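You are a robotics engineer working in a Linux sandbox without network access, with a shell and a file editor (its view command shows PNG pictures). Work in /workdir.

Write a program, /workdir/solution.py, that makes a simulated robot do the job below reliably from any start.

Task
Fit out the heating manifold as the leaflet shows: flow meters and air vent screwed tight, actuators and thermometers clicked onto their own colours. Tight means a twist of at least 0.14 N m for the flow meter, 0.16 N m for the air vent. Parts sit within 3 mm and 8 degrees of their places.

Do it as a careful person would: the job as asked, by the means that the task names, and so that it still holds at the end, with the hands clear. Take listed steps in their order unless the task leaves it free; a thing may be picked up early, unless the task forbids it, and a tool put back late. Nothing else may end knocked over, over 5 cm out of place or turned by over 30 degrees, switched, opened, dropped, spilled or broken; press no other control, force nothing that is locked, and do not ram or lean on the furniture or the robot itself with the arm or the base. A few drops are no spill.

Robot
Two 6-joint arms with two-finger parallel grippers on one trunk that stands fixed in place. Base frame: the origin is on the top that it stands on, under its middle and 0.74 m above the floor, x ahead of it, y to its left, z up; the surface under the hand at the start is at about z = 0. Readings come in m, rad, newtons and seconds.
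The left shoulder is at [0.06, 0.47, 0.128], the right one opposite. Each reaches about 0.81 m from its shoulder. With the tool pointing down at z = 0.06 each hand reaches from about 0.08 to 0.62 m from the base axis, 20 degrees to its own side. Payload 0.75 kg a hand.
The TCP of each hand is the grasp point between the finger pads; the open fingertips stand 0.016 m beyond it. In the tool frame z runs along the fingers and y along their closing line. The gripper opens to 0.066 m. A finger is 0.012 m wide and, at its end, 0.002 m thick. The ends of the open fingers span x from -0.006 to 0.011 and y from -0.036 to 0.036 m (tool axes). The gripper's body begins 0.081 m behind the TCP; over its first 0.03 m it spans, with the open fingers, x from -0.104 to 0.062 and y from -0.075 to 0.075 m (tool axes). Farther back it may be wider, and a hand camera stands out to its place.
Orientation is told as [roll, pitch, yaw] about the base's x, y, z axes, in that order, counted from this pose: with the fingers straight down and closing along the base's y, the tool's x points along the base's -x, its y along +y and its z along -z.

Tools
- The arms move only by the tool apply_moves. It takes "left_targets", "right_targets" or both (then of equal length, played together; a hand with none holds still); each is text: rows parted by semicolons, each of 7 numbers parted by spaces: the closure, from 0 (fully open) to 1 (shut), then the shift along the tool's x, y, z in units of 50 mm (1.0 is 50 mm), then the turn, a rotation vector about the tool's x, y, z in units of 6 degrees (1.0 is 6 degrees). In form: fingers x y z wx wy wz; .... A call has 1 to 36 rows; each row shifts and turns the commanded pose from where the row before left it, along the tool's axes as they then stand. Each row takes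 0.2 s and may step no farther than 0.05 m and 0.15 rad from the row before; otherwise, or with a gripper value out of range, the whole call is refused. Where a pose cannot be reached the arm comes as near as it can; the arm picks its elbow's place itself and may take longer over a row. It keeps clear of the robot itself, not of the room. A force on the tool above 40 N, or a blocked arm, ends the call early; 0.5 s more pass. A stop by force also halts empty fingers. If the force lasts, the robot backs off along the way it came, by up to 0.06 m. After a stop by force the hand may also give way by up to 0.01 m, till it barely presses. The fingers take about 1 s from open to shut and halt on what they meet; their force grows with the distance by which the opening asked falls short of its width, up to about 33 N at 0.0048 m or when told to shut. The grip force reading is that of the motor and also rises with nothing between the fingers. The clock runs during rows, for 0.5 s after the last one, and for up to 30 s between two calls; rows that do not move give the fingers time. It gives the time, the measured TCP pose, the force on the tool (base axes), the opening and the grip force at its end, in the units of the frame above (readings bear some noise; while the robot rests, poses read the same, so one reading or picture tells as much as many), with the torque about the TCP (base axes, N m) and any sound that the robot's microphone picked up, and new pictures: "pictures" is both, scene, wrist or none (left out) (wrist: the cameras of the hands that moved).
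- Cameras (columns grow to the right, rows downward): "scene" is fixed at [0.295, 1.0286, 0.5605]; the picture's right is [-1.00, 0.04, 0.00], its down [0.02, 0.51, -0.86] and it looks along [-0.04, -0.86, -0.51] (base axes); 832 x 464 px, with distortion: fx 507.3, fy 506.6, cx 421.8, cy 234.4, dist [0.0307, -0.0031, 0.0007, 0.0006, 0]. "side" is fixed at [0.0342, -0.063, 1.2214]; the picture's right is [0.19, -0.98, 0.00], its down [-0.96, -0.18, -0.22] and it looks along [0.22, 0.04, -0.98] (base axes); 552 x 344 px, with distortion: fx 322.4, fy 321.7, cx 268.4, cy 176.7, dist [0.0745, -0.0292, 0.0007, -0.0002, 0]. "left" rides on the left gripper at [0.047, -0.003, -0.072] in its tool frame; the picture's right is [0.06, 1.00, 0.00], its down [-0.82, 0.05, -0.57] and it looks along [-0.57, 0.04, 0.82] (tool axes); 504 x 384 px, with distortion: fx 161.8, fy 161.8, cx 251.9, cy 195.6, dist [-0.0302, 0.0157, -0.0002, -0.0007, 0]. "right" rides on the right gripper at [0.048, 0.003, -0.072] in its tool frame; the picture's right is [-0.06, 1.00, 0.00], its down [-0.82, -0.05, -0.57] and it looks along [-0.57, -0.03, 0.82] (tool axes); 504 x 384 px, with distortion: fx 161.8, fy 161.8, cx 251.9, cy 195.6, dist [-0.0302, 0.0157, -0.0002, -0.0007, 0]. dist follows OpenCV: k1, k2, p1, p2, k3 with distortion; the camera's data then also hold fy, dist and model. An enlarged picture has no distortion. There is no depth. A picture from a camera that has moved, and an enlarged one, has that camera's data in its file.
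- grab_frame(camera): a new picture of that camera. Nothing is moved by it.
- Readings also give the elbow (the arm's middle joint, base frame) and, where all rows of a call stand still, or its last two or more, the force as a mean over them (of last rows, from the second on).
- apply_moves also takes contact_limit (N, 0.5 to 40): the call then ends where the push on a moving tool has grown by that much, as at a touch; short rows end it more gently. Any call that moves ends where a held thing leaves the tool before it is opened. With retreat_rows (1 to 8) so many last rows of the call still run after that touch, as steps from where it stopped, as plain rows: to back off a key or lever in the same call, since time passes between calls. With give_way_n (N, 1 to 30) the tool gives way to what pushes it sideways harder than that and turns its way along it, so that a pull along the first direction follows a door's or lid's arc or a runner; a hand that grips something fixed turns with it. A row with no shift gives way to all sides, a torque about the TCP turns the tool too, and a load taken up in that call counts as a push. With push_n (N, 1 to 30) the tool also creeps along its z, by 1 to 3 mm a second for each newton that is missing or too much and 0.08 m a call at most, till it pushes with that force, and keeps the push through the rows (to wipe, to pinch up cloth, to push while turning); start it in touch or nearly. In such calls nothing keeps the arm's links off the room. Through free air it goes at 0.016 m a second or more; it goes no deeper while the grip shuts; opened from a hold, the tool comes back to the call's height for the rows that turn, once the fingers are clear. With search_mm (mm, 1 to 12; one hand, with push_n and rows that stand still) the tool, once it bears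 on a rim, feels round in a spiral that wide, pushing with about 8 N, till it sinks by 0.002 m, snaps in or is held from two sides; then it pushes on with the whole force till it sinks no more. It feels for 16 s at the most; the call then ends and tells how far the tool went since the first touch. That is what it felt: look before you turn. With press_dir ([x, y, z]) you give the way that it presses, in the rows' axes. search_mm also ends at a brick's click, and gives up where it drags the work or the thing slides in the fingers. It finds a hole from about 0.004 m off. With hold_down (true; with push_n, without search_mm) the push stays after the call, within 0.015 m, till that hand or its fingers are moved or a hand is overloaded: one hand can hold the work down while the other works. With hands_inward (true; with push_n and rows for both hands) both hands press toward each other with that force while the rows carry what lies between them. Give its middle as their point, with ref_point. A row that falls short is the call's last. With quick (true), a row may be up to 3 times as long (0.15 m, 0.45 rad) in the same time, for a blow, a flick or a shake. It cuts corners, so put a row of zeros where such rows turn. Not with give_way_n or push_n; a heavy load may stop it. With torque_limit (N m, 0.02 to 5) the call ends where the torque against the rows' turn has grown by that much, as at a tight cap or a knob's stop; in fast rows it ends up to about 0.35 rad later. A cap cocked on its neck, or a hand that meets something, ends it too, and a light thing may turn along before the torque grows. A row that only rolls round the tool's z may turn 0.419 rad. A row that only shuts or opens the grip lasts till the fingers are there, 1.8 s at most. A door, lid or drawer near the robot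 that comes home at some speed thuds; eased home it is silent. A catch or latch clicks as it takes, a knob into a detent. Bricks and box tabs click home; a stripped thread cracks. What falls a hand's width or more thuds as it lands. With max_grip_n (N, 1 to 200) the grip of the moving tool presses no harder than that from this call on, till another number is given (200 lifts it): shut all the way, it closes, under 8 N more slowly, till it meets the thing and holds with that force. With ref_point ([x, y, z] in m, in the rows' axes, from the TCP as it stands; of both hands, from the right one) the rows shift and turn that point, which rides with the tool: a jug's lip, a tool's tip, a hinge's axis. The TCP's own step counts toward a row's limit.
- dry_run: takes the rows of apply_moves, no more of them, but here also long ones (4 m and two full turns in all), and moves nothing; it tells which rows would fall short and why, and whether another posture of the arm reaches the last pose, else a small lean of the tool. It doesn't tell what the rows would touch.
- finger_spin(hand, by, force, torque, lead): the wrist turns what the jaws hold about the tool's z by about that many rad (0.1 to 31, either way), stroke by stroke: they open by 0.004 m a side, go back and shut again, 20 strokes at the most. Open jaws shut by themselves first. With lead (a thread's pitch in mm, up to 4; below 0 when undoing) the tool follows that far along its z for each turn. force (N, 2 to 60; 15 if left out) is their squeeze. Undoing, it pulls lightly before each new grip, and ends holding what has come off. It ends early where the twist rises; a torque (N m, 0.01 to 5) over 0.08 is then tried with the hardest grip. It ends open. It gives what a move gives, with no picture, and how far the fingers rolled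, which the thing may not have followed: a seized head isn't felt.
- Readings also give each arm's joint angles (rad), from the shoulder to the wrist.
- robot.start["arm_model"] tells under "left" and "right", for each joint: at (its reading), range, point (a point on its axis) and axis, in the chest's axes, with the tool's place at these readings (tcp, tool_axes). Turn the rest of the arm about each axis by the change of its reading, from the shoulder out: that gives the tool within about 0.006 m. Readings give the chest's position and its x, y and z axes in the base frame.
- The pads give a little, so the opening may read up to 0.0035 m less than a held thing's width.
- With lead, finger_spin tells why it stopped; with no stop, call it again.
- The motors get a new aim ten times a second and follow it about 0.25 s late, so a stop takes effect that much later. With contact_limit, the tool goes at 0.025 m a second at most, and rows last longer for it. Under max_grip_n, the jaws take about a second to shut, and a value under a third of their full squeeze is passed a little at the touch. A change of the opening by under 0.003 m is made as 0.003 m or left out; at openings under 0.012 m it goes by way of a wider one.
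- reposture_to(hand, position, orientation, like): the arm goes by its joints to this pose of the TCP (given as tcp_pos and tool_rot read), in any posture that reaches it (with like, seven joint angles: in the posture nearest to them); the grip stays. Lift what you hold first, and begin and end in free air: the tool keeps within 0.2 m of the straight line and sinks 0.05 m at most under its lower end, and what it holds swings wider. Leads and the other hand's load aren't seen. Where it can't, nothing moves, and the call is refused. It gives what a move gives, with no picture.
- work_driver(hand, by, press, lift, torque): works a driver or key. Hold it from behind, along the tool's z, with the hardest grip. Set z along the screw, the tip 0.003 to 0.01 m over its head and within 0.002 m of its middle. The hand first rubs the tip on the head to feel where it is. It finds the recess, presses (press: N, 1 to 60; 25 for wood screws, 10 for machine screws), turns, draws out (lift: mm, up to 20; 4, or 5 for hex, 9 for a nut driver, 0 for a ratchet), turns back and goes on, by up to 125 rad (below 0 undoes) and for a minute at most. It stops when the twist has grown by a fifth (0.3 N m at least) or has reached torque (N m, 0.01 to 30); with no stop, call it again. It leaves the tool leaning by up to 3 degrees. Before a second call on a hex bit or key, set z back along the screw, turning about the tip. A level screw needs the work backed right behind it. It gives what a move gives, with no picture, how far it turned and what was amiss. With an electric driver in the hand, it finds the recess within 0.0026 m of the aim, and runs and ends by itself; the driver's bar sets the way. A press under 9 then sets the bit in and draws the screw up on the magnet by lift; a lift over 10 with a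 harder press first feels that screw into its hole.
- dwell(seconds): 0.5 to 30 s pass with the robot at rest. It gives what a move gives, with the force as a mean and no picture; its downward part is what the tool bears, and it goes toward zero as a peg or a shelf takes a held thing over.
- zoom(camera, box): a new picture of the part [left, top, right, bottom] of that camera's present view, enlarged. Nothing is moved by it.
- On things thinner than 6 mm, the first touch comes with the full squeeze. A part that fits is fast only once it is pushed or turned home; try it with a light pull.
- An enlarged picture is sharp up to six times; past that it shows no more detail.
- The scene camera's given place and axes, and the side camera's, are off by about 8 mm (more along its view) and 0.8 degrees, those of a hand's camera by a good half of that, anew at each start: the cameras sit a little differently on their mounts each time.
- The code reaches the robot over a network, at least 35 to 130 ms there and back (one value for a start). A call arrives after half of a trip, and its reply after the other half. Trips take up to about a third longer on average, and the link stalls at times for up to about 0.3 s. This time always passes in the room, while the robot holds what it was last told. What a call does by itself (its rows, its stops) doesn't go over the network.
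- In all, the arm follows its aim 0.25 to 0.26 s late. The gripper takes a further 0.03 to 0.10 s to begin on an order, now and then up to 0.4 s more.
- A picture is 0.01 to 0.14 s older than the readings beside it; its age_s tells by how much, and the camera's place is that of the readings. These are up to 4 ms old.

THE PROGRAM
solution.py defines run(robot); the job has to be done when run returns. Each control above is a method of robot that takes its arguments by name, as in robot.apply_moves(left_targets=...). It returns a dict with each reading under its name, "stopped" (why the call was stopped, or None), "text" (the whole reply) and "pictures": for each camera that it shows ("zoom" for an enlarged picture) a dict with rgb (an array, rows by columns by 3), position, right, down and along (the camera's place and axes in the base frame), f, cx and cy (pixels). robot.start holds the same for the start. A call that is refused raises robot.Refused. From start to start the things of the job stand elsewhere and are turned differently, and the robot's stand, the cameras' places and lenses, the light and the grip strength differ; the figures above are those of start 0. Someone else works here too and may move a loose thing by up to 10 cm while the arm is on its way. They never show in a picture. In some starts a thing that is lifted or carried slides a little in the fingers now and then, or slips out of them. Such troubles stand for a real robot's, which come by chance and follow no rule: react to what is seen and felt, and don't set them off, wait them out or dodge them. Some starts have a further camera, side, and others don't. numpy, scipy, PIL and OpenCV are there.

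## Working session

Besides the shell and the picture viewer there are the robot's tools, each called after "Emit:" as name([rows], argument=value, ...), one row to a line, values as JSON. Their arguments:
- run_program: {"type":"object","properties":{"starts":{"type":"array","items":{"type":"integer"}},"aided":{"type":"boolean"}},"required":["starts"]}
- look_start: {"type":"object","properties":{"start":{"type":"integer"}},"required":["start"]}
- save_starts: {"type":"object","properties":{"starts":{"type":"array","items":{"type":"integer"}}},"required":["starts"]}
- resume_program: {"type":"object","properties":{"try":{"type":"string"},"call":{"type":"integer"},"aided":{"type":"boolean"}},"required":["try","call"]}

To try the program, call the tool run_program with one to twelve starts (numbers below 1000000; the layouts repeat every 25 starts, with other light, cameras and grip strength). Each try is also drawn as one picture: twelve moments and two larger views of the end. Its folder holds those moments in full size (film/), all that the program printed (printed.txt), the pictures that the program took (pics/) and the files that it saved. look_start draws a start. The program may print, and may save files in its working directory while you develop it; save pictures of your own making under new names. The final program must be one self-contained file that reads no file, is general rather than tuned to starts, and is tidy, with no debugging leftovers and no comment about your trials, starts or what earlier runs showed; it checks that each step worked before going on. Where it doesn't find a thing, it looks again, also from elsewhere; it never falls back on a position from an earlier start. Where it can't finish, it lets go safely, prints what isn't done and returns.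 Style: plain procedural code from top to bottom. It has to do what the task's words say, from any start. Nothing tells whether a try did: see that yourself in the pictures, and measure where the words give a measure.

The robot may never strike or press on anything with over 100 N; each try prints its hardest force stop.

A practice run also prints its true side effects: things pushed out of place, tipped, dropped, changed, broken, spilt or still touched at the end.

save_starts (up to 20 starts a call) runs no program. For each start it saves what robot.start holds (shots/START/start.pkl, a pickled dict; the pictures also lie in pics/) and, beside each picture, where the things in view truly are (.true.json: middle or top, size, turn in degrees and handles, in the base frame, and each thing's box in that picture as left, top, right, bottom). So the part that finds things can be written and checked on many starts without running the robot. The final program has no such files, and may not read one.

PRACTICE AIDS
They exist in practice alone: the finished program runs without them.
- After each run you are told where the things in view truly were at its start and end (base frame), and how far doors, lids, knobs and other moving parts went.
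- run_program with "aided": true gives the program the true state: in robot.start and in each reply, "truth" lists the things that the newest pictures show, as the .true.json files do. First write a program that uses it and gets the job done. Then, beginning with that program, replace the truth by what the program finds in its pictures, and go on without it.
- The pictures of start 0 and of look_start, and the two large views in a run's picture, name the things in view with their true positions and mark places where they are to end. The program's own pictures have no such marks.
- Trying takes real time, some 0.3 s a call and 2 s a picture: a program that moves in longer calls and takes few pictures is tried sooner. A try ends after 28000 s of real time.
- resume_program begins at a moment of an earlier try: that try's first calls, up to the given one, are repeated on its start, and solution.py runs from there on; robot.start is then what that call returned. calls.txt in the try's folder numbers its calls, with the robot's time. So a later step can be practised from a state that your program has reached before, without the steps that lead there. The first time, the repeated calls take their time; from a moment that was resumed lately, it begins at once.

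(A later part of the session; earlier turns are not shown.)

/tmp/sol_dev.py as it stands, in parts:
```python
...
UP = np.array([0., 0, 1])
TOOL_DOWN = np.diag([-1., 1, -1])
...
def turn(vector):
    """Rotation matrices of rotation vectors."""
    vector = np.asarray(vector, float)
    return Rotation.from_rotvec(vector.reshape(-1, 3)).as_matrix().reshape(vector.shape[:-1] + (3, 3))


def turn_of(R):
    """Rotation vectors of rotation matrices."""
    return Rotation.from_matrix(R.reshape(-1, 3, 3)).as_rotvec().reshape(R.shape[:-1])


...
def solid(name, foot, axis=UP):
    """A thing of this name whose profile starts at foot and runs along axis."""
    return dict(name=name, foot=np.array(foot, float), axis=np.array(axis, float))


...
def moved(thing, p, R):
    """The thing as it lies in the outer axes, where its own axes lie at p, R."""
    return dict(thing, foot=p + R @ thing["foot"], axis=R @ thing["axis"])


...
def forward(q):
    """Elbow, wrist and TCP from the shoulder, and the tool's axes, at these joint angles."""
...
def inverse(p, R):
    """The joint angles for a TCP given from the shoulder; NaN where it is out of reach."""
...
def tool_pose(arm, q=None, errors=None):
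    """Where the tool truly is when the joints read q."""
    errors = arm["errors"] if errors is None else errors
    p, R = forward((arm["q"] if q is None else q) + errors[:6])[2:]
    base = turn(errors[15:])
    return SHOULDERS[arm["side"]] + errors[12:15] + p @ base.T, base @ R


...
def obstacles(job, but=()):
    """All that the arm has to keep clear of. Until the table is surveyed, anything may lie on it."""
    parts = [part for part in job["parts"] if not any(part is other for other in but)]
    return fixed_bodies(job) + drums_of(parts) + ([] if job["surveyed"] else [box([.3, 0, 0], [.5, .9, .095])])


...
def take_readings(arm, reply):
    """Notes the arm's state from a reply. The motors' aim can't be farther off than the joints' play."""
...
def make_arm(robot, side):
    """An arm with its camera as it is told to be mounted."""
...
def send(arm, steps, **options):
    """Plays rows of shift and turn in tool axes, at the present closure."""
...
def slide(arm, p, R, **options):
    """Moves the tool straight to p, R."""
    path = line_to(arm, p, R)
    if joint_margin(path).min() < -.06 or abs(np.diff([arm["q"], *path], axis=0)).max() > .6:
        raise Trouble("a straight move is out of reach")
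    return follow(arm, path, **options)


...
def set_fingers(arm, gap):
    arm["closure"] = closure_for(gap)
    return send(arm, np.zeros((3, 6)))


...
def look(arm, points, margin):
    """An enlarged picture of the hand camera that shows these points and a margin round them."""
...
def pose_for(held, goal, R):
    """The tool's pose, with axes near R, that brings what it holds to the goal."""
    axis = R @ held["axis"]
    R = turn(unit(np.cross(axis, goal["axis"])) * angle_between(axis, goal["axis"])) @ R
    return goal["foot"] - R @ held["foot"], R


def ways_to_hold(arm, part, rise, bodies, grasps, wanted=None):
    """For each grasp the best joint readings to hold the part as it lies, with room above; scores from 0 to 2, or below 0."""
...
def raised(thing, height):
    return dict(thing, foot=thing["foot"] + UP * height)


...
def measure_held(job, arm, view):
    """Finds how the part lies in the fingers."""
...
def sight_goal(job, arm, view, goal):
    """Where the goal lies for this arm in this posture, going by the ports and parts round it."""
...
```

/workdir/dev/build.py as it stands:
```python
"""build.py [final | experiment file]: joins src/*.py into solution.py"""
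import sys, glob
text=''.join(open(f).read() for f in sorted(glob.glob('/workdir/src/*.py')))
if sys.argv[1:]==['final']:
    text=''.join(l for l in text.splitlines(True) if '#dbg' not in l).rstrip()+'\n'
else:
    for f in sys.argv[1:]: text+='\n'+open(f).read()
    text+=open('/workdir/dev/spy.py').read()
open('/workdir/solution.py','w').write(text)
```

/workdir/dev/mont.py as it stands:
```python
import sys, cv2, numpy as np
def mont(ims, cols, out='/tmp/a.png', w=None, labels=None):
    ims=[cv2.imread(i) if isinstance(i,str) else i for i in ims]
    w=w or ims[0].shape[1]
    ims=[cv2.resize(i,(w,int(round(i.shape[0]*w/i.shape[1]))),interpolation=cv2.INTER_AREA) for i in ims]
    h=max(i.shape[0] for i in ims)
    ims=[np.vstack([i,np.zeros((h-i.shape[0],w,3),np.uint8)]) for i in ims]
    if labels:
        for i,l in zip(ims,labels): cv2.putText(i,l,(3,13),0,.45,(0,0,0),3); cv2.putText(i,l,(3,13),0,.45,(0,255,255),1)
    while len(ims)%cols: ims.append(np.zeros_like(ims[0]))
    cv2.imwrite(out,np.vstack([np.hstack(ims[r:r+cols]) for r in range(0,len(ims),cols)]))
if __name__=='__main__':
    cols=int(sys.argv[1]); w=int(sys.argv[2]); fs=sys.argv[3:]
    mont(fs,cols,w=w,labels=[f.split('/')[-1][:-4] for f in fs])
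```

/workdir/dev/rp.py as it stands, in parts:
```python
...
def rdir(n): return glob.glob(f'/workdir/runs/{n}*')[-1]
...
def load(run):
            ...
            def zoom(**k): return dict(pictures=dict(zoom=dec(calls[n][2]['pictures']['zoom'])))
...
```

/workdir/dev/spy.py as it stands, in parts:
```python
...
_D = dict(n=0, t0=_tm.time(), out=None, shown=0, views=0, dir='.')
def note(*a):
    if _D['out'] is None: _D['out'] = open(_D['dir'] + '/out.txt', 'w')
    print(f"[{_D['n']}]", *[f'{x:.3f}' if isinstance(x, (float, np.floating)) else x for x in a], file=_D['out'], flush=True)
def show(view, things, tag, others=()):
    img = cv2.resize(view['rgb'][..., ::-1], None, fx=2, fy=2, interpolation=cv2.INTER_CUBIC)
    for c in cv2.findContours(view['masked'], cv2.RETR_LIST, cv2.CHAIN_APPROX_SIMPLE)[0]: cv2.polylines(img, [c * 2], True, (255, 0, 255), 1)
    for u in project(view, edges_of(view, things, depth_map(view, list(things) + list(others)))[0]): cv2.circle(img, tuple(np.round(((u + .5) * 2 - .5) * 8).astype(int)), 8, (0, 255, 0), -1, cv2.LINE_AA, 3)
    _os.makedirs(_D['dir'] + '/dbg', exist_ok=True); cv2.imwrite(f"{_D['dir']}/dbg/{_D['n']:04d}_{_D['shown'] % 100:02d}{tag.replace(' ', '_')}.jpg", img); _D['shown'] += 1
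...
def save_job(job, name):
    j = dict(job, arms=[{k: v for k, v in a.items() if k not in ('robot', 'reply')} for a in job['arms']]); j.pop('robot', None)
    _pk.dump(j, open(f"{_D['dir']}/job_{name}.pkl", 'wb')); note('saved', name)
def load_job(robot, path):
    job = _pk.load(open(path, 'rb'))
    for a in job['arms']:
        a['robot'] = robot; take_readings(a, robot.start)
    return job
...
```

View /tmp/a.png

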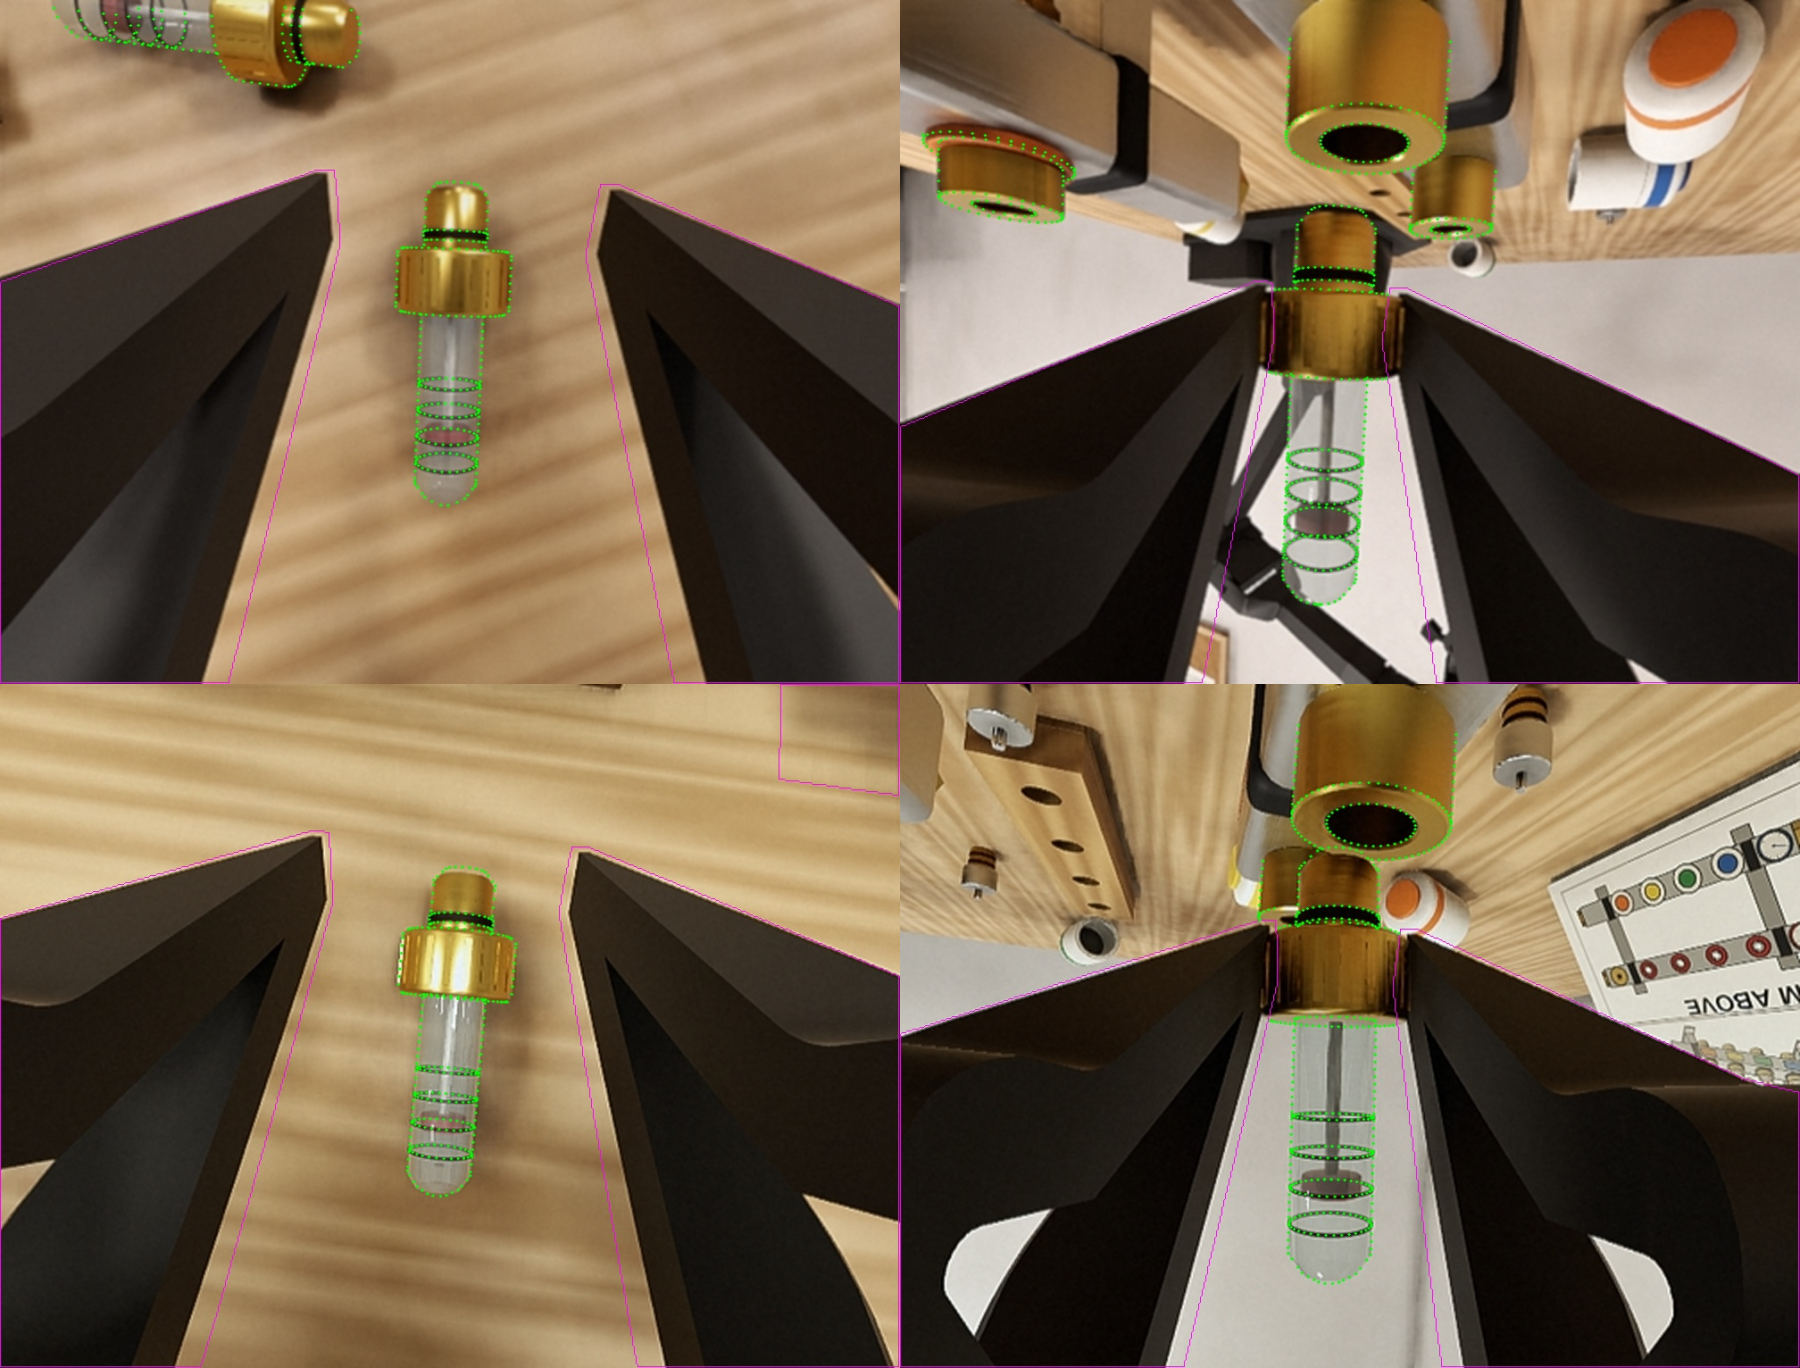

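```bash
cd /workdir; cat >> dev/spy.py <<'E'
def state(arm, goal=None, tag=''):
    r = arm['reply']; s = arm['side']; p, R = tool_pose(arm); pa = tool_pose(arm, arm['aim'])[0]
    f = moved(arm['held'], p, R) if arm['held'] else None
    note(tag, 'foot-goal' if f else 'tcp-goal', ((f['foot'] if f else p) - goal['foot']) * 1000, 'tilt', np.degrees((f['axis'] if f else -R[:, 2])[:2]), 'aim-tcp', (pa - p) * 1000, 'F', np.array(r.get(s + '_mean force', r[s + '_contact_force'])), 'M', np.array(r[s + '_moment']), 'gap', arm['gap'] * 1000, 't', r['time_s'])
def peek(arm, point, tag, things=(), margin=.04):
    v = look(arm, np.array(point), margin); show(v, list(things), tag); return v
def scene_peek(robot, point, tag, half=45):
    c = robot.grab_frame(camera='scene')['pictures']['scene'] if 'scene' not in _D else _D['scene']; _D['scene'] = c
    d = np.array(point) - c['position']; u = np.array([d @ c['right'], d @ c['down']]) / (d @ c['along']) * c['f'] + [c['cx'], c['cy']]
    im = robot.zoom(camera='scene', box=[int(u[0] - half * 1.8), int(u[1] - half), int(u[0] + half * 1.8), int(u[1] + half)])['pictures']['zoom']['rgb']
    _os.makedirs('dbg', exist_ok=True); cv2.imwrite(f"dbg/{_D['n']:04d}_scene_{tag}.jpg", im[..., ::-1])
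E
cat > dev/x3.py <<'E'
def run(robot):
    job = load_job(robot, '/workdir/runs/013_start5/job_hover.pkl'); arm = job['arms'][0]; goal = job['goal']
    R = tool_pose(arm)[1]
    for h in (.024, .019, .016, .012, .008, .004, 0, -.004, -.008):
        slide(arm, *pose_for(arm['held'], raised(goal, h), R), pace=.15, rest=2); state(arm, goal, f'h{h}')
    v = peek(arm, goal['foot'] + UP * .03, 'in', [moved(arm['held'], *tool_pose(arm))])
    measure_held(job, arm, v)
    p, R = tool_pose(arm); slide(arm, p + UP * .0005, R); state(arm, goal, 'relax')
    set_fingers(arm, .037); state(arm, goal, 'open')
    held = moved(arm['held'], *tool_pose(arm)); arm['held'] = None
    v = peek(arm, goal['foot'] + UP * .03, 'open', [held])
    slide(arm, p + UP * .07, R, pace=.5)
    v = peek(arm, goal['foot'] + UP * .03, 'up', [held])
    job['parts'].append(dict(held, port=True))
    grasps = [dict(solid('flow meter', [0, 0, .011 + .0206], -UP), width=.023, R=TOOL_DOWN)]
    for a in job['arms']: note(ways_to_hold(a, dict(goal, foot=goal['foot']), .06, obstacles(job, [job['parts'][-1]]), grasps))
    save_job(job, 'set')
E
python3 dev/build.py dev/x3.py
```

```text
(no output)
```

Emit:
resume_program(try="013_start5", call=93)

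```text
start 5: the program ran to its end; ended at 237 s after 15 calls; force stops 0; side effects: none; picture: runs/014_start5/film.png
truly, at the start (base frame, m): locking collar middle [0.507, 0.343, 0.007], turned -106.0 degrees; locking collar middle [0.365, 0.3, 0.007], turned 45.0 degrees; locking collar middle [0.438, 0.353, 0.007], turned -34.0 degrees; locking collar middle [0.409, 0.172, 0.007], turned -94.0 degrees; valve insert middle [0.326, -0.393, 0.016], turned -171.0 degrees; valve insert middle [0.067, -0.202, 0.016], turned 124.0 degrees; valve insert middle [0.239, -0.231, 0.016], turned 106.0 degrees; valve insert middle [0.482, -0.29, 0.016], turned -5.0 degrees; yellow actuator middle [0.026, -0.307, 0.02], turned 81.0 degrees; blue actuator middle [0.33, -0.323, 0.02], turned -11.0 degrees; green actuator middle [0.198, -0.556, 0.02], turned -80.0 degrees; orange actuator middle [0.342, -0.234, 0.02], turned 96.0 degrees; flow meter middle [0.286, 0.498, 0.011], turned -170.0 degrees; flow meter middle [0.034, 0.218, 0.011], turned 160.0 degrees; flow meter middle [0.315, 0.304, 0.011], turned -25.0 degrees; flow meter middle [0.376, 0.524, 0.011], turned -23.0 degrees
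truly, at the end (base frame, m): locking collar middle [0.507, 0.343, 0.007], turned -106.0 degrees; locking collar middle [0.365, 0.3, 0.007], turned 45.0 degrees; locking collar middle [0.438, 0.353, 0.007], turned -34.0 degrees; locking collar middle [0.409, 0.172, 0.007], turned -94.0 degrees; valve insert middle [0.326, -0.393, 0.016], turned -171.0 degrees; valve insert middle [0.067, -0.202, 0.016], turned 124.0 degrees; valve insert middle [0.239, -0.231, 0.016], turned 106.0 degrees; valve insert middle [0.482, -0.29, 0.016], turned -5.0 degrees; yellow actuator middle [0.026, -0.307, 0.02], turned 81.0 degrees; blue actuator middle [0.33, -0.323, 0.02], turned -11.0 degrees; green actuator middle [0.198, -0.556, 0.02], turned -80.0 degrees; orange actuator middle [0.342, -0.234, 0.02], turned 96.0 degrees; flow meter middle [0.286, 0.498, 0.011], turned -170.0 degrees; flow meter middle [0.034, 0.218, 0.011], turned 160.0 degrees; flow meter middle [0.315, 0.304, 0.011], turned -25.0 degrees; flow meter middle [0.317, -0.113, 0.014], turned -151.0 degrees
```

```bash
cd /workdir; cut -c1-200 runs/014_start5/out.txt | grep -v "^ "; python3 dev/mont.py 3 600 runs/014_start5/dbg/*
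```

```text
[1] h0.024 foot-goal [ 0.97  0.81 18.48] tilt [ 0.37 -0.74] aim-tcp [ 0.17 -0.11  1.98] F [-7.61  8.85  0.33] M [ 0.07 -0.28  0.19] gap 23.400 t 218.600
[2] h0.019 foot-goal [ 1.5  -0.48 19.18] tilt [-0.02  0.04] aim-tcp [-1.24 -0.07  3.02] F [ 3.04 -2.95  1.3 ] M [ 0.1   0.02 -0.24] gap 23.400 t 219.800
[3] h0.016 foot-goal [-0.65 -0.42 14.35] tilt [-0.14  0.3 ] aim-tcp [-0.59 -0.17  1.01] F [ 2.38 -1.59  2.37] M [ 0.11  0.07 -0.3 ] gap 23.400 t 221.200
[4] h0.012 foot-goal [-0.24 -0.67 13.85] tilt [0.14 0.16] aim-tcp [ 1.21  0.09 -3.02] F [-5.22  7.1   4.81] M [-0.01 -0.14  0.19] gap 23.400 t 222.600
[5] h0.008 foot-goal [-0.01 -1.41 13.59] tilt [0.44 0.6 ] aim-tcp [-0.35  1.33 -6.34] F [-1.95  4.52  9.8 ] M [-0.06 -0.02 -0.05] gap 23.400 t 224.100
[6] h0.004 foot-goal [-0.05 -1.64 13.47] tilt [0.6  0.84] aim-tcp [-1.17  0.45 -6.63] F [ 1.51  0.58 15.49] M [ 0.09  0.28 -0.38] gap 23.400 t 225.500
[7] h0 foot-goal [ 0.16 -2.21 12.47] tilt [-0.12  1.25] aim-tcp [-1.03  0.52 -6.63] F [-2.78  8.22 22.13] M [-0.16  0.53 -0.34] gap 23.400 t 227.000
[8] h-0.004 foot-goal [-0.12 -3.22  8.02] tilt [-0.69  1.34] aim-tcp [ 0.45  1.57 -6.53] F [-2.03  7.23 29.24] M [ 0.    0.37 -0.47] gap 23.400 t 228.800
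[9] h-0.008 foot-goal [-0.41 -3.25  2.26] tilt [0.18 0.82] aim-tcp [ 0.23  1.7  -6.48] F [-8.36 10.94 32.52] M [0.   0.2  0.03] gap 23.100 t 230.700
[10]   held 0.692 384 [-8.84 -0.23 -6.42] [ 0.23 -0.01 -0.39] sd [  2.25   1.4    0.04  10.74  10.88 999.89]
[11] relax foot-goal [ 0.   -1.94 13.08] tilt [0.83 0.27] aim-tcp [ 0.04 -0.03  2.91] F [-9.55 14.37 28.19] M [-0.19  0.58  0.05] gap 23.100 t 232.500
[12]    > apply_moves {} heard: thud
[12] open foot-goal [ 3.95  0.29 -1.4 ] tilt [ 2.03 -1.45] aim-tcp [-1.07 -1.16  5.99] F [-1.94  2.52 22.07] M [0.72 0.38 0.07] gap 37.200 t 233.900
[15] (array([-1.]), array([[0., 0., 0., 0., 0., 0.]]))
[15] (array([1.41]), array([[1.05, 0.35, 1.49, 0.  , 1.31, 0.04]]))
[15] saved set
[15] real s 152.237 cpu 1.660
```

View /tmp/a.png

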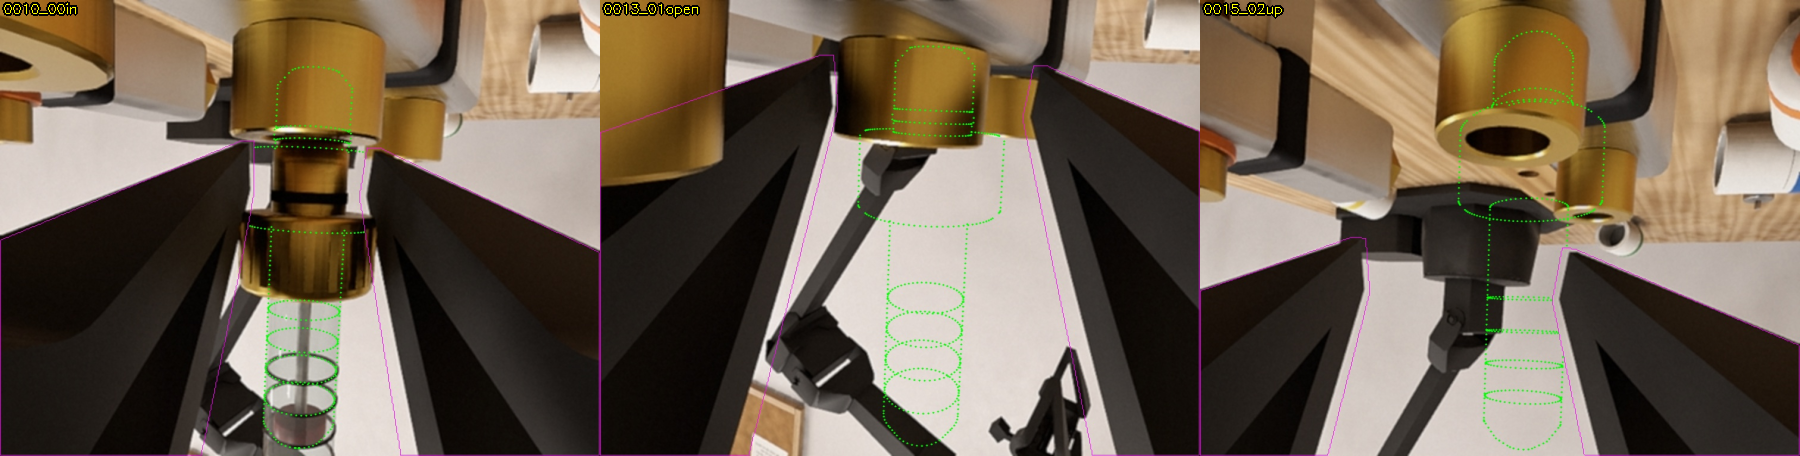

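```bash
cd /workdir; cat > dev/x3.py <<'E'
def run(robot):
    job = load_job(robot, '/workdir/runs/013_start5/job_hover.pkl'); arm = job['arms'][0]; goal = job['goal']
    R = tool_pose(arm)[1]; state(arm, goal, 'start')
    for dx, dy in ((0, 0), (.0015, 0), (0, .0015), (-.002, -.001)):
        g = dict(goal, foot=goal['foot'] + [dx, dy, 0])
        for h in (.024, .019):
            slide(arm, *pose_for(arm['held'], raised(g, h), R), pace=.15, rest=2); state(arm, goal, f'h{h}')
        send(arm, np.zeros((2, 6)), push_n=8, search_mm=3, press_dir=list(map(float, -UP @ tool_pose(arm)[1]))); state(arm, goal, 'searched')
        v = peek(arm, goal['foot'] + UP * .03, 'in', [moved(arm['held'], *tool_pose(arm))])
        send(arm, np.zeros((2, 6))); state(arm, goal, 'rest')
        arm['aim'] = arm['q']
        p, R1 = tool_pose(arm); slide(arm, p + UP * .03, R1, pace=.3); state(arm, goal, 'out')
        v = peek(arm, goal['foot'] + UP * .035, 'out', [moved(arm['held'], *tool_pose(arm))]); measure_held(job, arm, v); sight_goal(job, arm, v, goal)
E
python3 dev/build.py dev/x3.py
```

```text
(no output)
```

Emit:
resume_program(try="013_start5", call=93)

```text
start 5: the program ran to its end; ended at 314 s after 28 calls; force stops 0; side effects: wr meter3 is still touched; picture: runs/015_start5/film.png
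truly, at the start (base frame, m): locking collar middle [0.507, 0.343, 0.007], turned -106.0 degrees; locking collar middle [0.365, 0.3, 0.007], turned 45.0 degrees; locking collar middle [0.438, 0.353, 0.007], turned -34.0 degrees; locking collar middle [0.409, 0.172, 0.007], turned -94.0 degrees; valve insert middle [0.326, -0.393, 0.016], turned -171.0 degrees; valve insert middle [0.067, -0.202, 0.016], turned 124.0 degrees; valve insert middle [0.239, -0.231, 0.016], turned 106.0 degrees; valve insert middle [0.482, -0.29, 0.016], turned -5.0 degrees; yellow actuator middle [0.026, -0.307, 0.02], turned 81.0 degrees; blue actuator middle [0.33, -0.323, 0.02], turned -11.0 degrees; green actuator middle [0.198, -0.556, 0.02], turned -80.0 degrees; orange actuator middle [0.342, -0.234, 0.02], turned 96.0 degrees; flow meter middle [0.286, 0.498, 0.011], turned -170.0 degrees; flow meter middle [0.034, 0.218, 0.011], turned 160.0 degrees; flow meter middle [0.315, 0.304, 0.011], turned -25.0 degrees; flow meter middle [0.376, 0.524, 0.011], turned -23.0 degrees
truly, at the end (base frame, m): locking collar middle [0.507, 0.343, 0.007], turned -106.0 degrees; locking collar middle [0.365, 0.3, 0.007], turned 45.0 degrees; locking collar middle [0.438, 0.353, 0.007], turned -34.0 degrees; locking collar middle [0.409, 0.172, 0.007], turned -94.0 degrees; valve insert middle [0.326, -0.393, 0.016], turned -171.0 degrees; valve insert middle [0.067, -0.202, 0.016], turned 124.0 degrees; valve insert middle [0.239, -0.231, 0.016], turned 106.0 degrees; valve insert middle [0.482, -0.29, 0.016], turned -5.0 degrees; yellow actuator middle [0.026, -0.307, 0.02], turned 81.0 degrees; blue actuator middle [0.33, -0.323, 0.02], turned -11.0 degrees; green actuator middle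 [0.198, -0.556, 0.02], turned -80.0 degrees; orange actuator middle [0.342, -0.234, 0.02], turned 96.0 degrees; flow meter middle [0.286, 0.498, 0.011], turned -170.0 degrees; flow meter middle [0.034, 0.218, 0.011], turned 160.0 degrees; flow meter middle [0.315, 0.304, 0.011], turned -25.0 degrees; flow meter middle [0.274, -0.079, 0.127], turned 68.0 degrees
```

```bash
cd /workdir; r=$(ls -d runs/* | tail -1); cut -c1-330 $r/out.txt | sed 's/ sd .*//; s/{.*}//'; python3 dev/mont.py 4 450 $r/dbg/*in.jpg
```

```text
[0] start foot-goal [-4.13  1.07 25.07] tilt [-1.  -1.3] aim-tcp [ 1.19 -0.23 -2.57] F [-0.7  0.2  2.8] M [ 0.12  0.02 -0.26] gap 23.400 t 217.200
[1] h0.024 foot-goal [ 0.44  1.13 18.57] tilt [ 0.28 -0.68] aim-tcp [ 0.73 -0.48  1.52] F [-7.15  8.37  0.64] M [ 0.07 -0.25  0.2 ] gap 23.400 t 218.600
[2] h0.019 foot-goal [ 0.84  0.27 19.44] tilt [-0.14 -0.08] aim-tcp [-1.24 -0.06  0.28] F [-1.73  2.86  1.65] M [ 0.14  0.05 -0.28] gap 23.400 t 219.800
[3]    > apply_moves  the left tool went since the first touch: [-0.0009, 0.0018, -0.0014]
[3] searched foot-goal [ 0.68 -1.58 12.6 ] tilt [0.37 2.45] aim-tcp [ 1.18  0.01 -2.95] F [ 1.07 -0.66  9.63] M [-0.14  0.14 -0.25] gap 23.400 t 237.800
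[5] rest foot-goal [ 0.57 -1.37 12.51] tilt [0.4  2.44] aim-tcp [ 1.23 -0.14 -2.96] F [ 7.31 -9.66  9.13] M [-0.19  0.19 -0.16] gap 23.400 t 238.900
[6] out foot-goal [-3.4   6.38 13.74] tilt [ 1.05 -0.85] aim-tcp [ 0.84 -1.47  6.38] F [ 1.13 -2.23 -7.08] M [-0.06 -0.08  0.27] gap 23.400 t 240.700
[7]   held 0.789 406 [-0.48 -0.16 -1.12] [ 0.11  0.93 -0.2 ]
[7]   goal 0.678 230 [-0.05 -0.43  0.4  -1.35  0.32 -2.18]
[8] h0.024 foot-goal [-1.53 -0.01 32.4 ] tilt [-0.73  0.55] aim-tcp [ 1.29 -0.35 -2.45] F [-7.85  8.94 -0.06] M [-0.1  -0.05  0.25] gap 23.400 t 242.700
[9] h0.019 foot-goal [ 1.53  0.38 19.6 ] tilt [-0.32  0.19] aim-tcp [ 1.2  -0.04 -4.41] F [-2.18  3.17  1.9 ] M [ 0.11  0.04 -0.27] gap 23.400 t 244.300
[10]    > apply_moves  the left tool went since the first touch: [-0.0009, 0.0055, -0.0091]
[10] searched foot-goal [2.11 4.03 4.5 ] tilt [-0.05  1.21] aim-tcp [-0.94 -0.88  0.19] F [ 0.38 -0.12  9.54] M [-0.19  0.    0.36] gap 23.400 t 262.000
[12] rest foot-goal [2.09 3.94 4.5 ] tilt [-0.04  1.22] aim-tcp [-0.86 -0.76  0.19] F [-3.76  0.88  4.04] M [-0.18 -0.02  0.41] gap 23.400 t 263.100
[13] out foot-goal [ 1.67  6.11 11.05] tilt [ 0.42 -0.47] aim-tcp [ 1.27 -0.04  5.99] F [  7.18 -13.69 -11.16] M [-0.23 -0.19  0.36] gap 23.400 t 264.900
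[14]   held 0.762 433 [-1.33  0.48  1.48] [-0.53 -2.11  0.94]
[14]   goal 0.609 260 [-0.15  0.37  0.54 -0.07  0.59  2.58]
[15] h0.024 foot-goal [-5.34  2.49 26.79] tilt [ 0.07 -0.21] aim-tcp [ 2.2  -0.85 -0.  ] F [ 2.16 -3.14 -6.34] M [-0.11 -0.08  0.27] gap 23.400 t 266.900
[16] h0.019 foot-goal [-4.53  1.04 27.72] tilt [-0.36  0.32] aim-tcp [ 0.94  0.8  -5.97] F [0.26 0.   0.45] M [ 0.15  0.06 -0.27] gap 23.400 t 268.400
[17]    > apply_moves  the left tool went since the first touch: [0.0006, -0.004, -0.0011]
[17] searched foot-goal [-0.56 -6.58 12.99] tilt [-0.2  2.6] aim-tcp [ 1.19  0.   -2.07] F [ 0.83 -0.53  9.47] M [-0.04  0.16 -0.33] gap 23.400 t 287.100
[19] rest foot-goal [-0.52 -6.63 12.9 ] tilt [-0.2   2.67] aim-tcp [ 1.19  0.01 -2.78] F [ 4.27 -3.27 11.22] M [-0.04  0.14 -0.32] gap 23.400 t 288.100
[20] out foot-goal [-1.7  -1.18 15.17] tilt [ 0.55 -0.17] aim-tcp [ 0.12 -1.74  6.48] F [ 1.17 -1.89 -6.92] M [-0.07 -0.05  0.26] gap 23.400 t 289.900
[21]   held 0.793 389 [-0.35 -0.61 -0.72] [ 0.73  1.99 -1.26]
[21]   goal 0.698 288 [-0.22 -0.15  0.16 -1.6   1.19  1.17]
[22] h0.024 foot-goal [-3.28  0.52 26.5 ] tilt [-0.65 -0.02] aim-tcp [ 1.78 -0.6  -2.5 ] F [-4.93  5.35 -1.49] M [ 0.04 -0.22  0.18] gap 23.400 t 291.800
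[23] h0.019 foot-goal [-2.01 -1.24 26.82] tilt [-0.32  0.76] aim-tcp [-0.06  0.62 -6.35] F [ 0.07 -0.13  2.61] M [ 0.1   0.04 -0.25] gap 23.400 t 293.200
[24]    > apply_moves  the left tool went since the first touch: [-0.0022, 0.0035, -0.0006]
[24] searched foot-goal [-3.13 -0.96 13.36] tilt [0.56 2.85] aim-tcp [-0.97 -0.89 -0.26] F [ 0.81 -0.52  9.62] M [ 0.03  0.22 -0.3 ] gap 23.400 t 311.400
[26] rest foot-goal [-3.13 -0.96 13.36] tilt [0.56 2.85] aim-tcp [-0.97 -0.89 -0.26] F [ 5.02 -4.66 11.93] M [ 0.01  0.25 -0.31] gap 23.400 t 312.400
[27] out foot-goal [-4.84  4.74 13.46] tilt [ 0.62 -0.28] aim-tcp [ 0.93 -0.58  6.56] F [ 1.95 -2.59 -6.43] M [-0.1  -0.09  0.26] gap 23.400 t 314.200
[28]   held 0.774 409 [ 0.05  0.04 -0.68] [ 0.08  1.49 -0.13]
[28]   goal 0.580 305 [-0.45 -0.08  0.36 -0.43  2.66  0.16]
[28] real s 113.001 cpu 1.709
```

View /tmp/a.png

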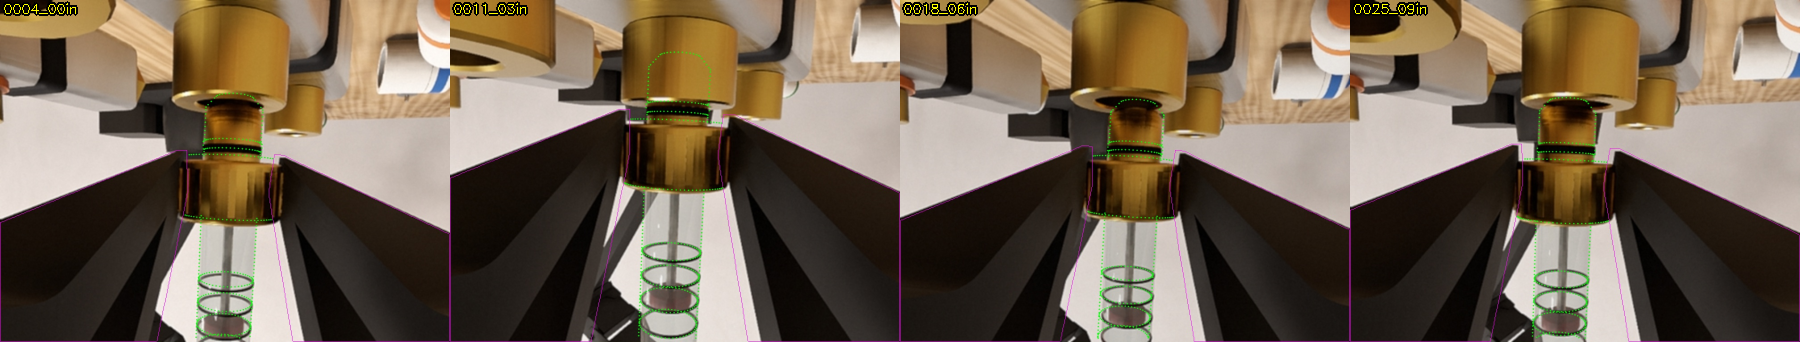

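```bash
cd /workdir; grep -E "^\[8[5-9]\]" runs/013_start5/out.txt | cut -c1-150 | head -5;  grep -E "^\[9[01]\] again" runs/013_start1/out.txt | cut -c1-150; cat > /tmp/t.py <<'E'
calls,views,view=load('012_start2')
print([ (t['size'],t['foot_top_z'],t['centre']) for t in calls[0][2]['truth'] if 'meter' in t['name']])
job=pickle.load(open(rdir('013_start5')+'/job_hover.pkl','rb')); goal=job['goal']
c0,_,_=load('013_start5'); calls,views,_=load('015_start5')
class R0: start=c0[0][2]
ims=[]
for n in (4,11,14,18):
    v=views[n]; arm=make_arm(R0,'left'); arm.update(q=v['q'],gap=v['gap'],errors=v['errors'],held=v['held'])
    class R1:
        def zoom(**k): return dict(pictures=dict(zoom=dec(calls[n][2]['pictures']['zoom'])))
    arm['robot']=R1; D['n']=n; w=look(arm,np.zeros(3),.1)
    measure_held(job,arm,w); g=sight_goal(job,arm,w,goal); h=moved(arm['held'],*tool_pose(arm))
    print(n,(h['foot']-g['foot'])*1000,(g['foot']-goal['foot'])*1000,'eye',(w['p']-goal['foot'])*1000,np.degrees(h['axis'][:2]))
dbg('0011*goal* 0014*goal*',2,950)
E
./rx /tmp/t.py
```

```text
[87] again flow meter 1.169 [  0.7  276.     0.83   0.     0.72] [ 0.18 -0.39  4.47]
[87] again flow meter 1.047 [  0.67 134.     0.73   0.     0.52] [ 1.75 -0.38  2.14]
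[87] again air vent -1.000 [0. 0. 0. 0. 0.] [0. 0. 0.]
[88]   settle [ 0.47 -0.27  0.75]
[89]   settle [-0.16  0.02 -0.67]
[91] again flow meter 1.108 [  0.67 300.     0.77   0.     0.79] [-1.28  0.22  4.77]
[91] again flow meter -1.000 [0. 0. 0. 0. 0.] [0. 0. 0.]
[([0.025, 0.025, 0.069], [-0.008, 0.03], [0.19, 0.035, 0.011]), ([0.025, 0.025, 0.069], [-0.008, 0.03], [0.383, 0.162, 0.011]), ([0.025, 0.025, 0.069], [-0.006, 0.028], [0.098, 0.185, 0.011]), ([0.025, 0.025, 0.069], [-0.008, 0.03], [0.336, 0.457, 0.011])]
4 [ 0.9  -0.47 13.17] [-0.18 -0.63  0.41] eye [33.8  72.95 29.38] [0.25 1.5 ]
11 [1.72 3.45 4.88] [-0.13 -0.16  0.28] eye [39.22 75.65 20.88] [-0.04  0.32]
14 [ 1.28  3.82 10.94] [-0.15  0.37  0.54] eye [38.59 77.41 29.23] [0.52 1.9 ]
18 [-0.65 -5.78 13.28] [-0.31 -0.28  0.38] eye [32.87 68.7  30.22] [0.27 0.38]
```

View /tmp/a.png

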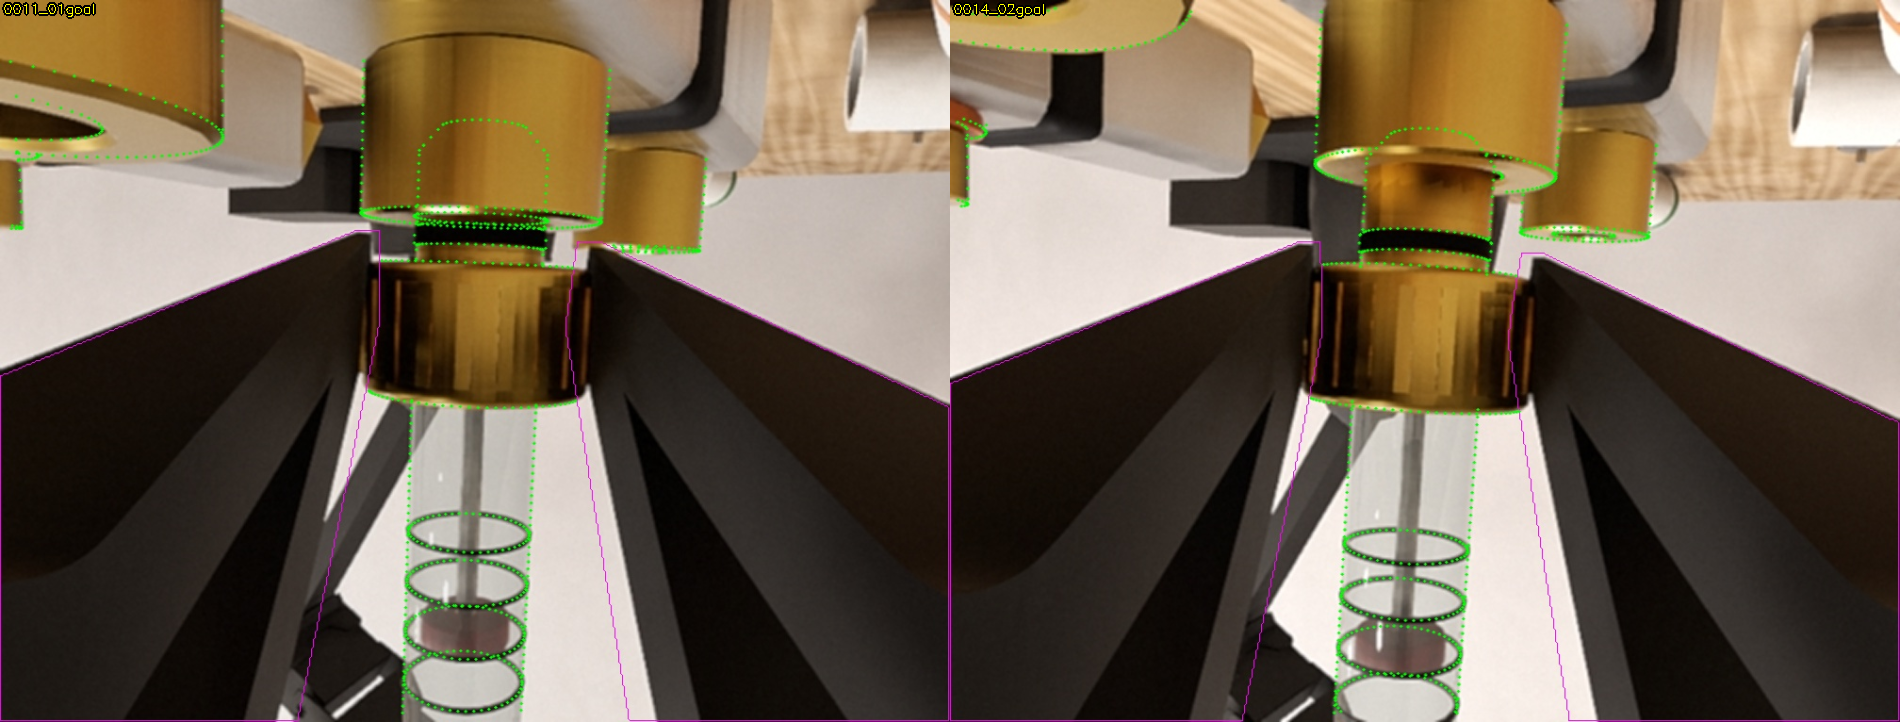

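```bash
cd /workdir; cat > dev/t_aim.py <<'E'
def jac(q):
    p,R=forward(q)[2:]; J=[]
    for k in range(6):
        p1,R1=forward(q+1e-6*np.eye(6)[k])[2:]; J.append(np.append(p1-p,turn_of(R1@R.T))/1e-6)
    return np.array(J)  # rows joints
def track(calls,side):
    r=calls[0][2]; a=dict(side=side,aim=None); take_readings(a,r); p,R=forward(a['q'])[2:]; out=[]
    for n,(name,k,r) in enumerate(calls):
        if name!='apply_moves' or side+'_targets' not in k: continue
        for row in k[side+'_targets'].split(';'):
            v=np.array(row.split(),float); p=p+R@v[1:4]*.05; R=R@turn(v[4:]*np.radians(6))
        take_readings(a,r); w=np.append(r.get(side+'_mean force',r[side+'_contact_force']),r[side+'_moment'])
        out.append((n,inverse(p,R)-a['q'],jac(a['q'])@w,a['q'].copy(),[x for x in k if 'targets' not in x]))
    return out
if __name__=='__main__':
    c=load('013_start5')[0]; c2=load('014_start5')[0]; c3=load('015_start5')[0]
    for n,e,t,q,o in track(c+c2[1:12],'left')[-34:]: print(n,e*1000,t)
    print()
    for n,e,t,q,o in track(c+c3[1:],'left')[-20:]: print(n,e*1000,t,o[:1])
E
./rx dev/t_aim.py
```

```text
17 [  2.14 -10.08 -14.49 -13.55  -5.62   9.42] [ 0.01  1.75  1.19 -0.33 -0.25 -0.06]
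19 [ -1.21  -0.55 -10.65  -7.28  -1.08   6.42] [ 1.17  0.22  2.46 -0.44  1.53 -0.  ]
21 [  1.55 -11.53  -2.67 -17.52  -0.33  -1.27] [-0.06  1.45  1.34  0.33  0.14  0.03]
23 [  2.7  -15.69   1.15 -13.12   0.23  -4.47] [ 1.7   0.38 -3.06 -0.12 -2.31  0.01]
24 [  2.15 -17.06   7.01 -16.65  -4.75   2.41] [ 1.2   0.36 -2.73 -0.17 -2.16 -0.  ]
26 [ -3.48   5.46   7.86 -15.12  -9.09  12.74] [ 0.18 -1.09 -0.53  0.03  0.29  0.03]
28 [-23.56   4.79  -3.81  11.87   5.62 -21.11] [ 0.14 -0.08 -1.8   0.01 -1.28 -0.  ]
29 [-13.46  13.18 -16.45   6.49   6.15 -10.59] [0.13 0.24 1.94 0.06 0.58 0.01]
54 [-5.29  8.7  -9.91 -2.23 -7.33 -3.17] [0.01 0.81 2.91 0.03 2.   0.04]
56 [ -5.73 -12.46   7.64   8.49   4.19  -3.53] [-0.18  0.2  -2.24  0.01 -1.73  0.02]
58 [-7.42  6.15 -4.59 -0.99 -8.04 -4.64] [-0.35  0.31  2.07  0.24  1.47  0.02]
60 [-16.44   6.2    2.22  10.23 -19.87 -10.63] [-0.12  0.47  2.6   0.22  1.76  0.02]
62 [-11.44  -4.19   2.85 -10.24  -5.36   2.8 ] [ 0.48  0.12 -2.32  0.07 -1.75 -0.  ]
64 [  1.94  -1.38  12.49  -7.74 -18.37   6.  ] [-0.23  1.12  3.31  0.06  2.72  0.02]
66 [ -2.78 -32.22  27.76   3.49 -22.66  15.44] [ 0.82 -0.67 -4.06 -0.09 -3.73  0.  ]
68 [ -6.41 -16.94  26.39   7.78 -17.44   7.86] [-0.56  1.51  3.64  0.32  2.96 -0.01]
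70 [ -1.8  -13.49 -10.27  12.85   1.07  -0.65] [-0.08  0.48 -1.73 -0.08 -1.33  0.02]
72 [-11.21  -2.18 -10.98   5.87   6.98  -4.14] [-0.07  0.83  1.1   0.01 -0.29  0.02]
86 [-2.64  9.03  6.7  10.27 -4.21 -2.13] [-0.21 -0.76 -0.34 -0.14  0.42  0.03]
88 [ 2.65  9.25  8.38  4.42 -6.93 -8.29] [-0.39 -1.41 -0.76  0.18  0.68 -0.02]
89 [ 4.08  9.72  5.31  4.32 -3.06 -6.95] [-0.09 -1.12 -1.12  0.29  0.21  0.  ]
90 [ 3.43  4.82  6.05  4.84 -3.57 -5.6 ] [-0.14 -0.96 -0.29  0.05  0.46  0.01]
91 [ -9.75 -17.84  -5.11  11.48   5.05  -7.87] [-0.02  1.7   0.39 -0.37 -1.18 -0.01]
92 [ -0.49   7.69   2.04 -16.84  -2.7    6.87] [-0.08 -1.51 -0.96 -0.25  0.21  0.07]
94 [ -1.68  -1.78   4.74 -24.03  -4.72  15.91] [-2.01 -0.2   2.28  0.75  1.84  0.07]
95 [ -5.96 -10.99  17.5  -25.7  -10.68  18.12] [ 0.77 -0.68 -1.26 -0.26 -0.54  0.07]
96 [ -4.95  -3.28   9.43 -17.44  -4.42   4.36] [ 0.65 -1.25 -1.28 -0.32 -0.19  0.06]
97 [ -1.67   9.16   4.48 -12.89  -0.34   7.11] [-1.1  -2.71  0.2  -0.13  1.43  0.01]
98 [-2.96 15.99 13.95 -3.07 -2.15 12.45] [-0.12 -5.57 -2.37 -1.05  1.04  0.07]
99 [ -5.72  27.32  16.28  11.26 -10.21  21.02] [ 0.57 -8.57 -5.16 -2.18  0.73 -0.05]
100 [ -5.09  42.36  22.48  21.49 -17.18  21.27] [ -0.05 -12.28  -5.57  -2.86   2.41  -0.15]
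101 [ -0.4   59.74  25.31  30.21 -14.78  15.51] [  0.   -16.31  -8.23  -3.66   2.47  -0.04]
102 [  3.22  72.7   29.9   39.94 -14.03  30.56] [ -2.16 -18.07  -7.83  -3.92   3.57  -0.16]
104 [  0.38  58.04  28.23  33.31 -16.14  37.18] [ -2.04 -15.44  -5.49  -3.4    4.07  -0.38]

94 [ -0.8    2.29  -2.48 -21.79   1.79  11.96] [-1.85 -0.37  2.06  0.65  1.72  0.05] []
95 [ -4.4   -1.81  12.24 -27.    -7.41  14.68] [-0.59 -0.77  0.29  0.12  0.88  0.05] []
96 [ -0.29  22.87 -86.15  80.72  79.76 -73.49] [ 0.19 -5.52 -3.66 -1.47  0.41  0.07] ['push_n']
98 [ -0.54  22.86 -86.46  80.51  78.69 -73.74] [ 1.71 -5.4  -5.99 -2.26 -1.4   0.  ] []
99 [  -2.42  -12.81 -113.12   38.58   70.32  -73.65] [ 0.4   3.85  1.78  0.73 -0.86 -0.06] []
101 [   3.78   26.04 -124.93   34.19   76.58  -72.78] [-2.09 -0.13  2.39  0.51  1.92 -0.05] []
102 [   2.59   24.74 -116.64   35.11   67.16  -78.68] [-0.76 -0.93  0.29  0.1   0.97  0.06] []
103 [  -4.47   19.1  -173.49   90.06   94.44 -156.51] [ 0.54 -5.53 -3.44 -1.64  0.01 -0.1 ] ['push_n']
105 [  -4.61   17.84 -171.17   88.93   92.25 -156.15] [-1.43 -2.36 -0.82 -0.78  0.55 -0.11] []
106 [  -2.72   -1.62 -220.4    83.52  123.61 -174.73] [ 1.21  5.72  0.05  0.29 -3.17  0.05] []
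108 [  -0.38   23.31 -246.38   67.63  128.98 -164.11] [ 0.77  3.43  1.23  0.61 -1.08 -0.04] []
109 [   5.47   37.58 -227.44   64.25  117.29 -157.25] [-0.13 -0.1  -0.03  0.08  0.25  0.04] []
110 [  12.87   35.96 -302.14  164.93  221.63 -238.79] [ 0.01 -5.38 -3.48 -1.35  0.46  0.06] ['push_n']
112 [  13.17   37.2  -305.42  168.18  225.04 -240.93] [ 1.32 -6.46 -5.08 -1.78 -0.32  0.07] []
113 [  10.13   23.2  -366.02  126.29  237.68 -244.64] [ 0.49  3.82  1.83  0.72 -0.77 -0.08] []
115 [  13.24   52.73 -378.16  106.19  234.83 -249.75] [-1.34  0.76  1.97  0.71  1.04  0.05] []
116 [  10.94   51.98 -347.21  114.53  218.07 -249.58] [-0.24 -1.38 -0.83 -0.27  0.29  0.05] []
117 [   7.9    47.2  -414.57  203.75  255.31 -345.01] [ 0.03 -5.28 -3.33 -1.44  0.62 -0.04] ['push_n']
119 [   7.9    47.2  -414.57  203.75  255.31 -345.01] [ 1.41 -6.68 -5.45 -2.17 -0.31 -0.05] []
120 [   7.54   49.2  -503.57  151.44  283.72 -361.  ] [ 0.75  3.42  1.31  0.61 -1.06 -0.02] []
```

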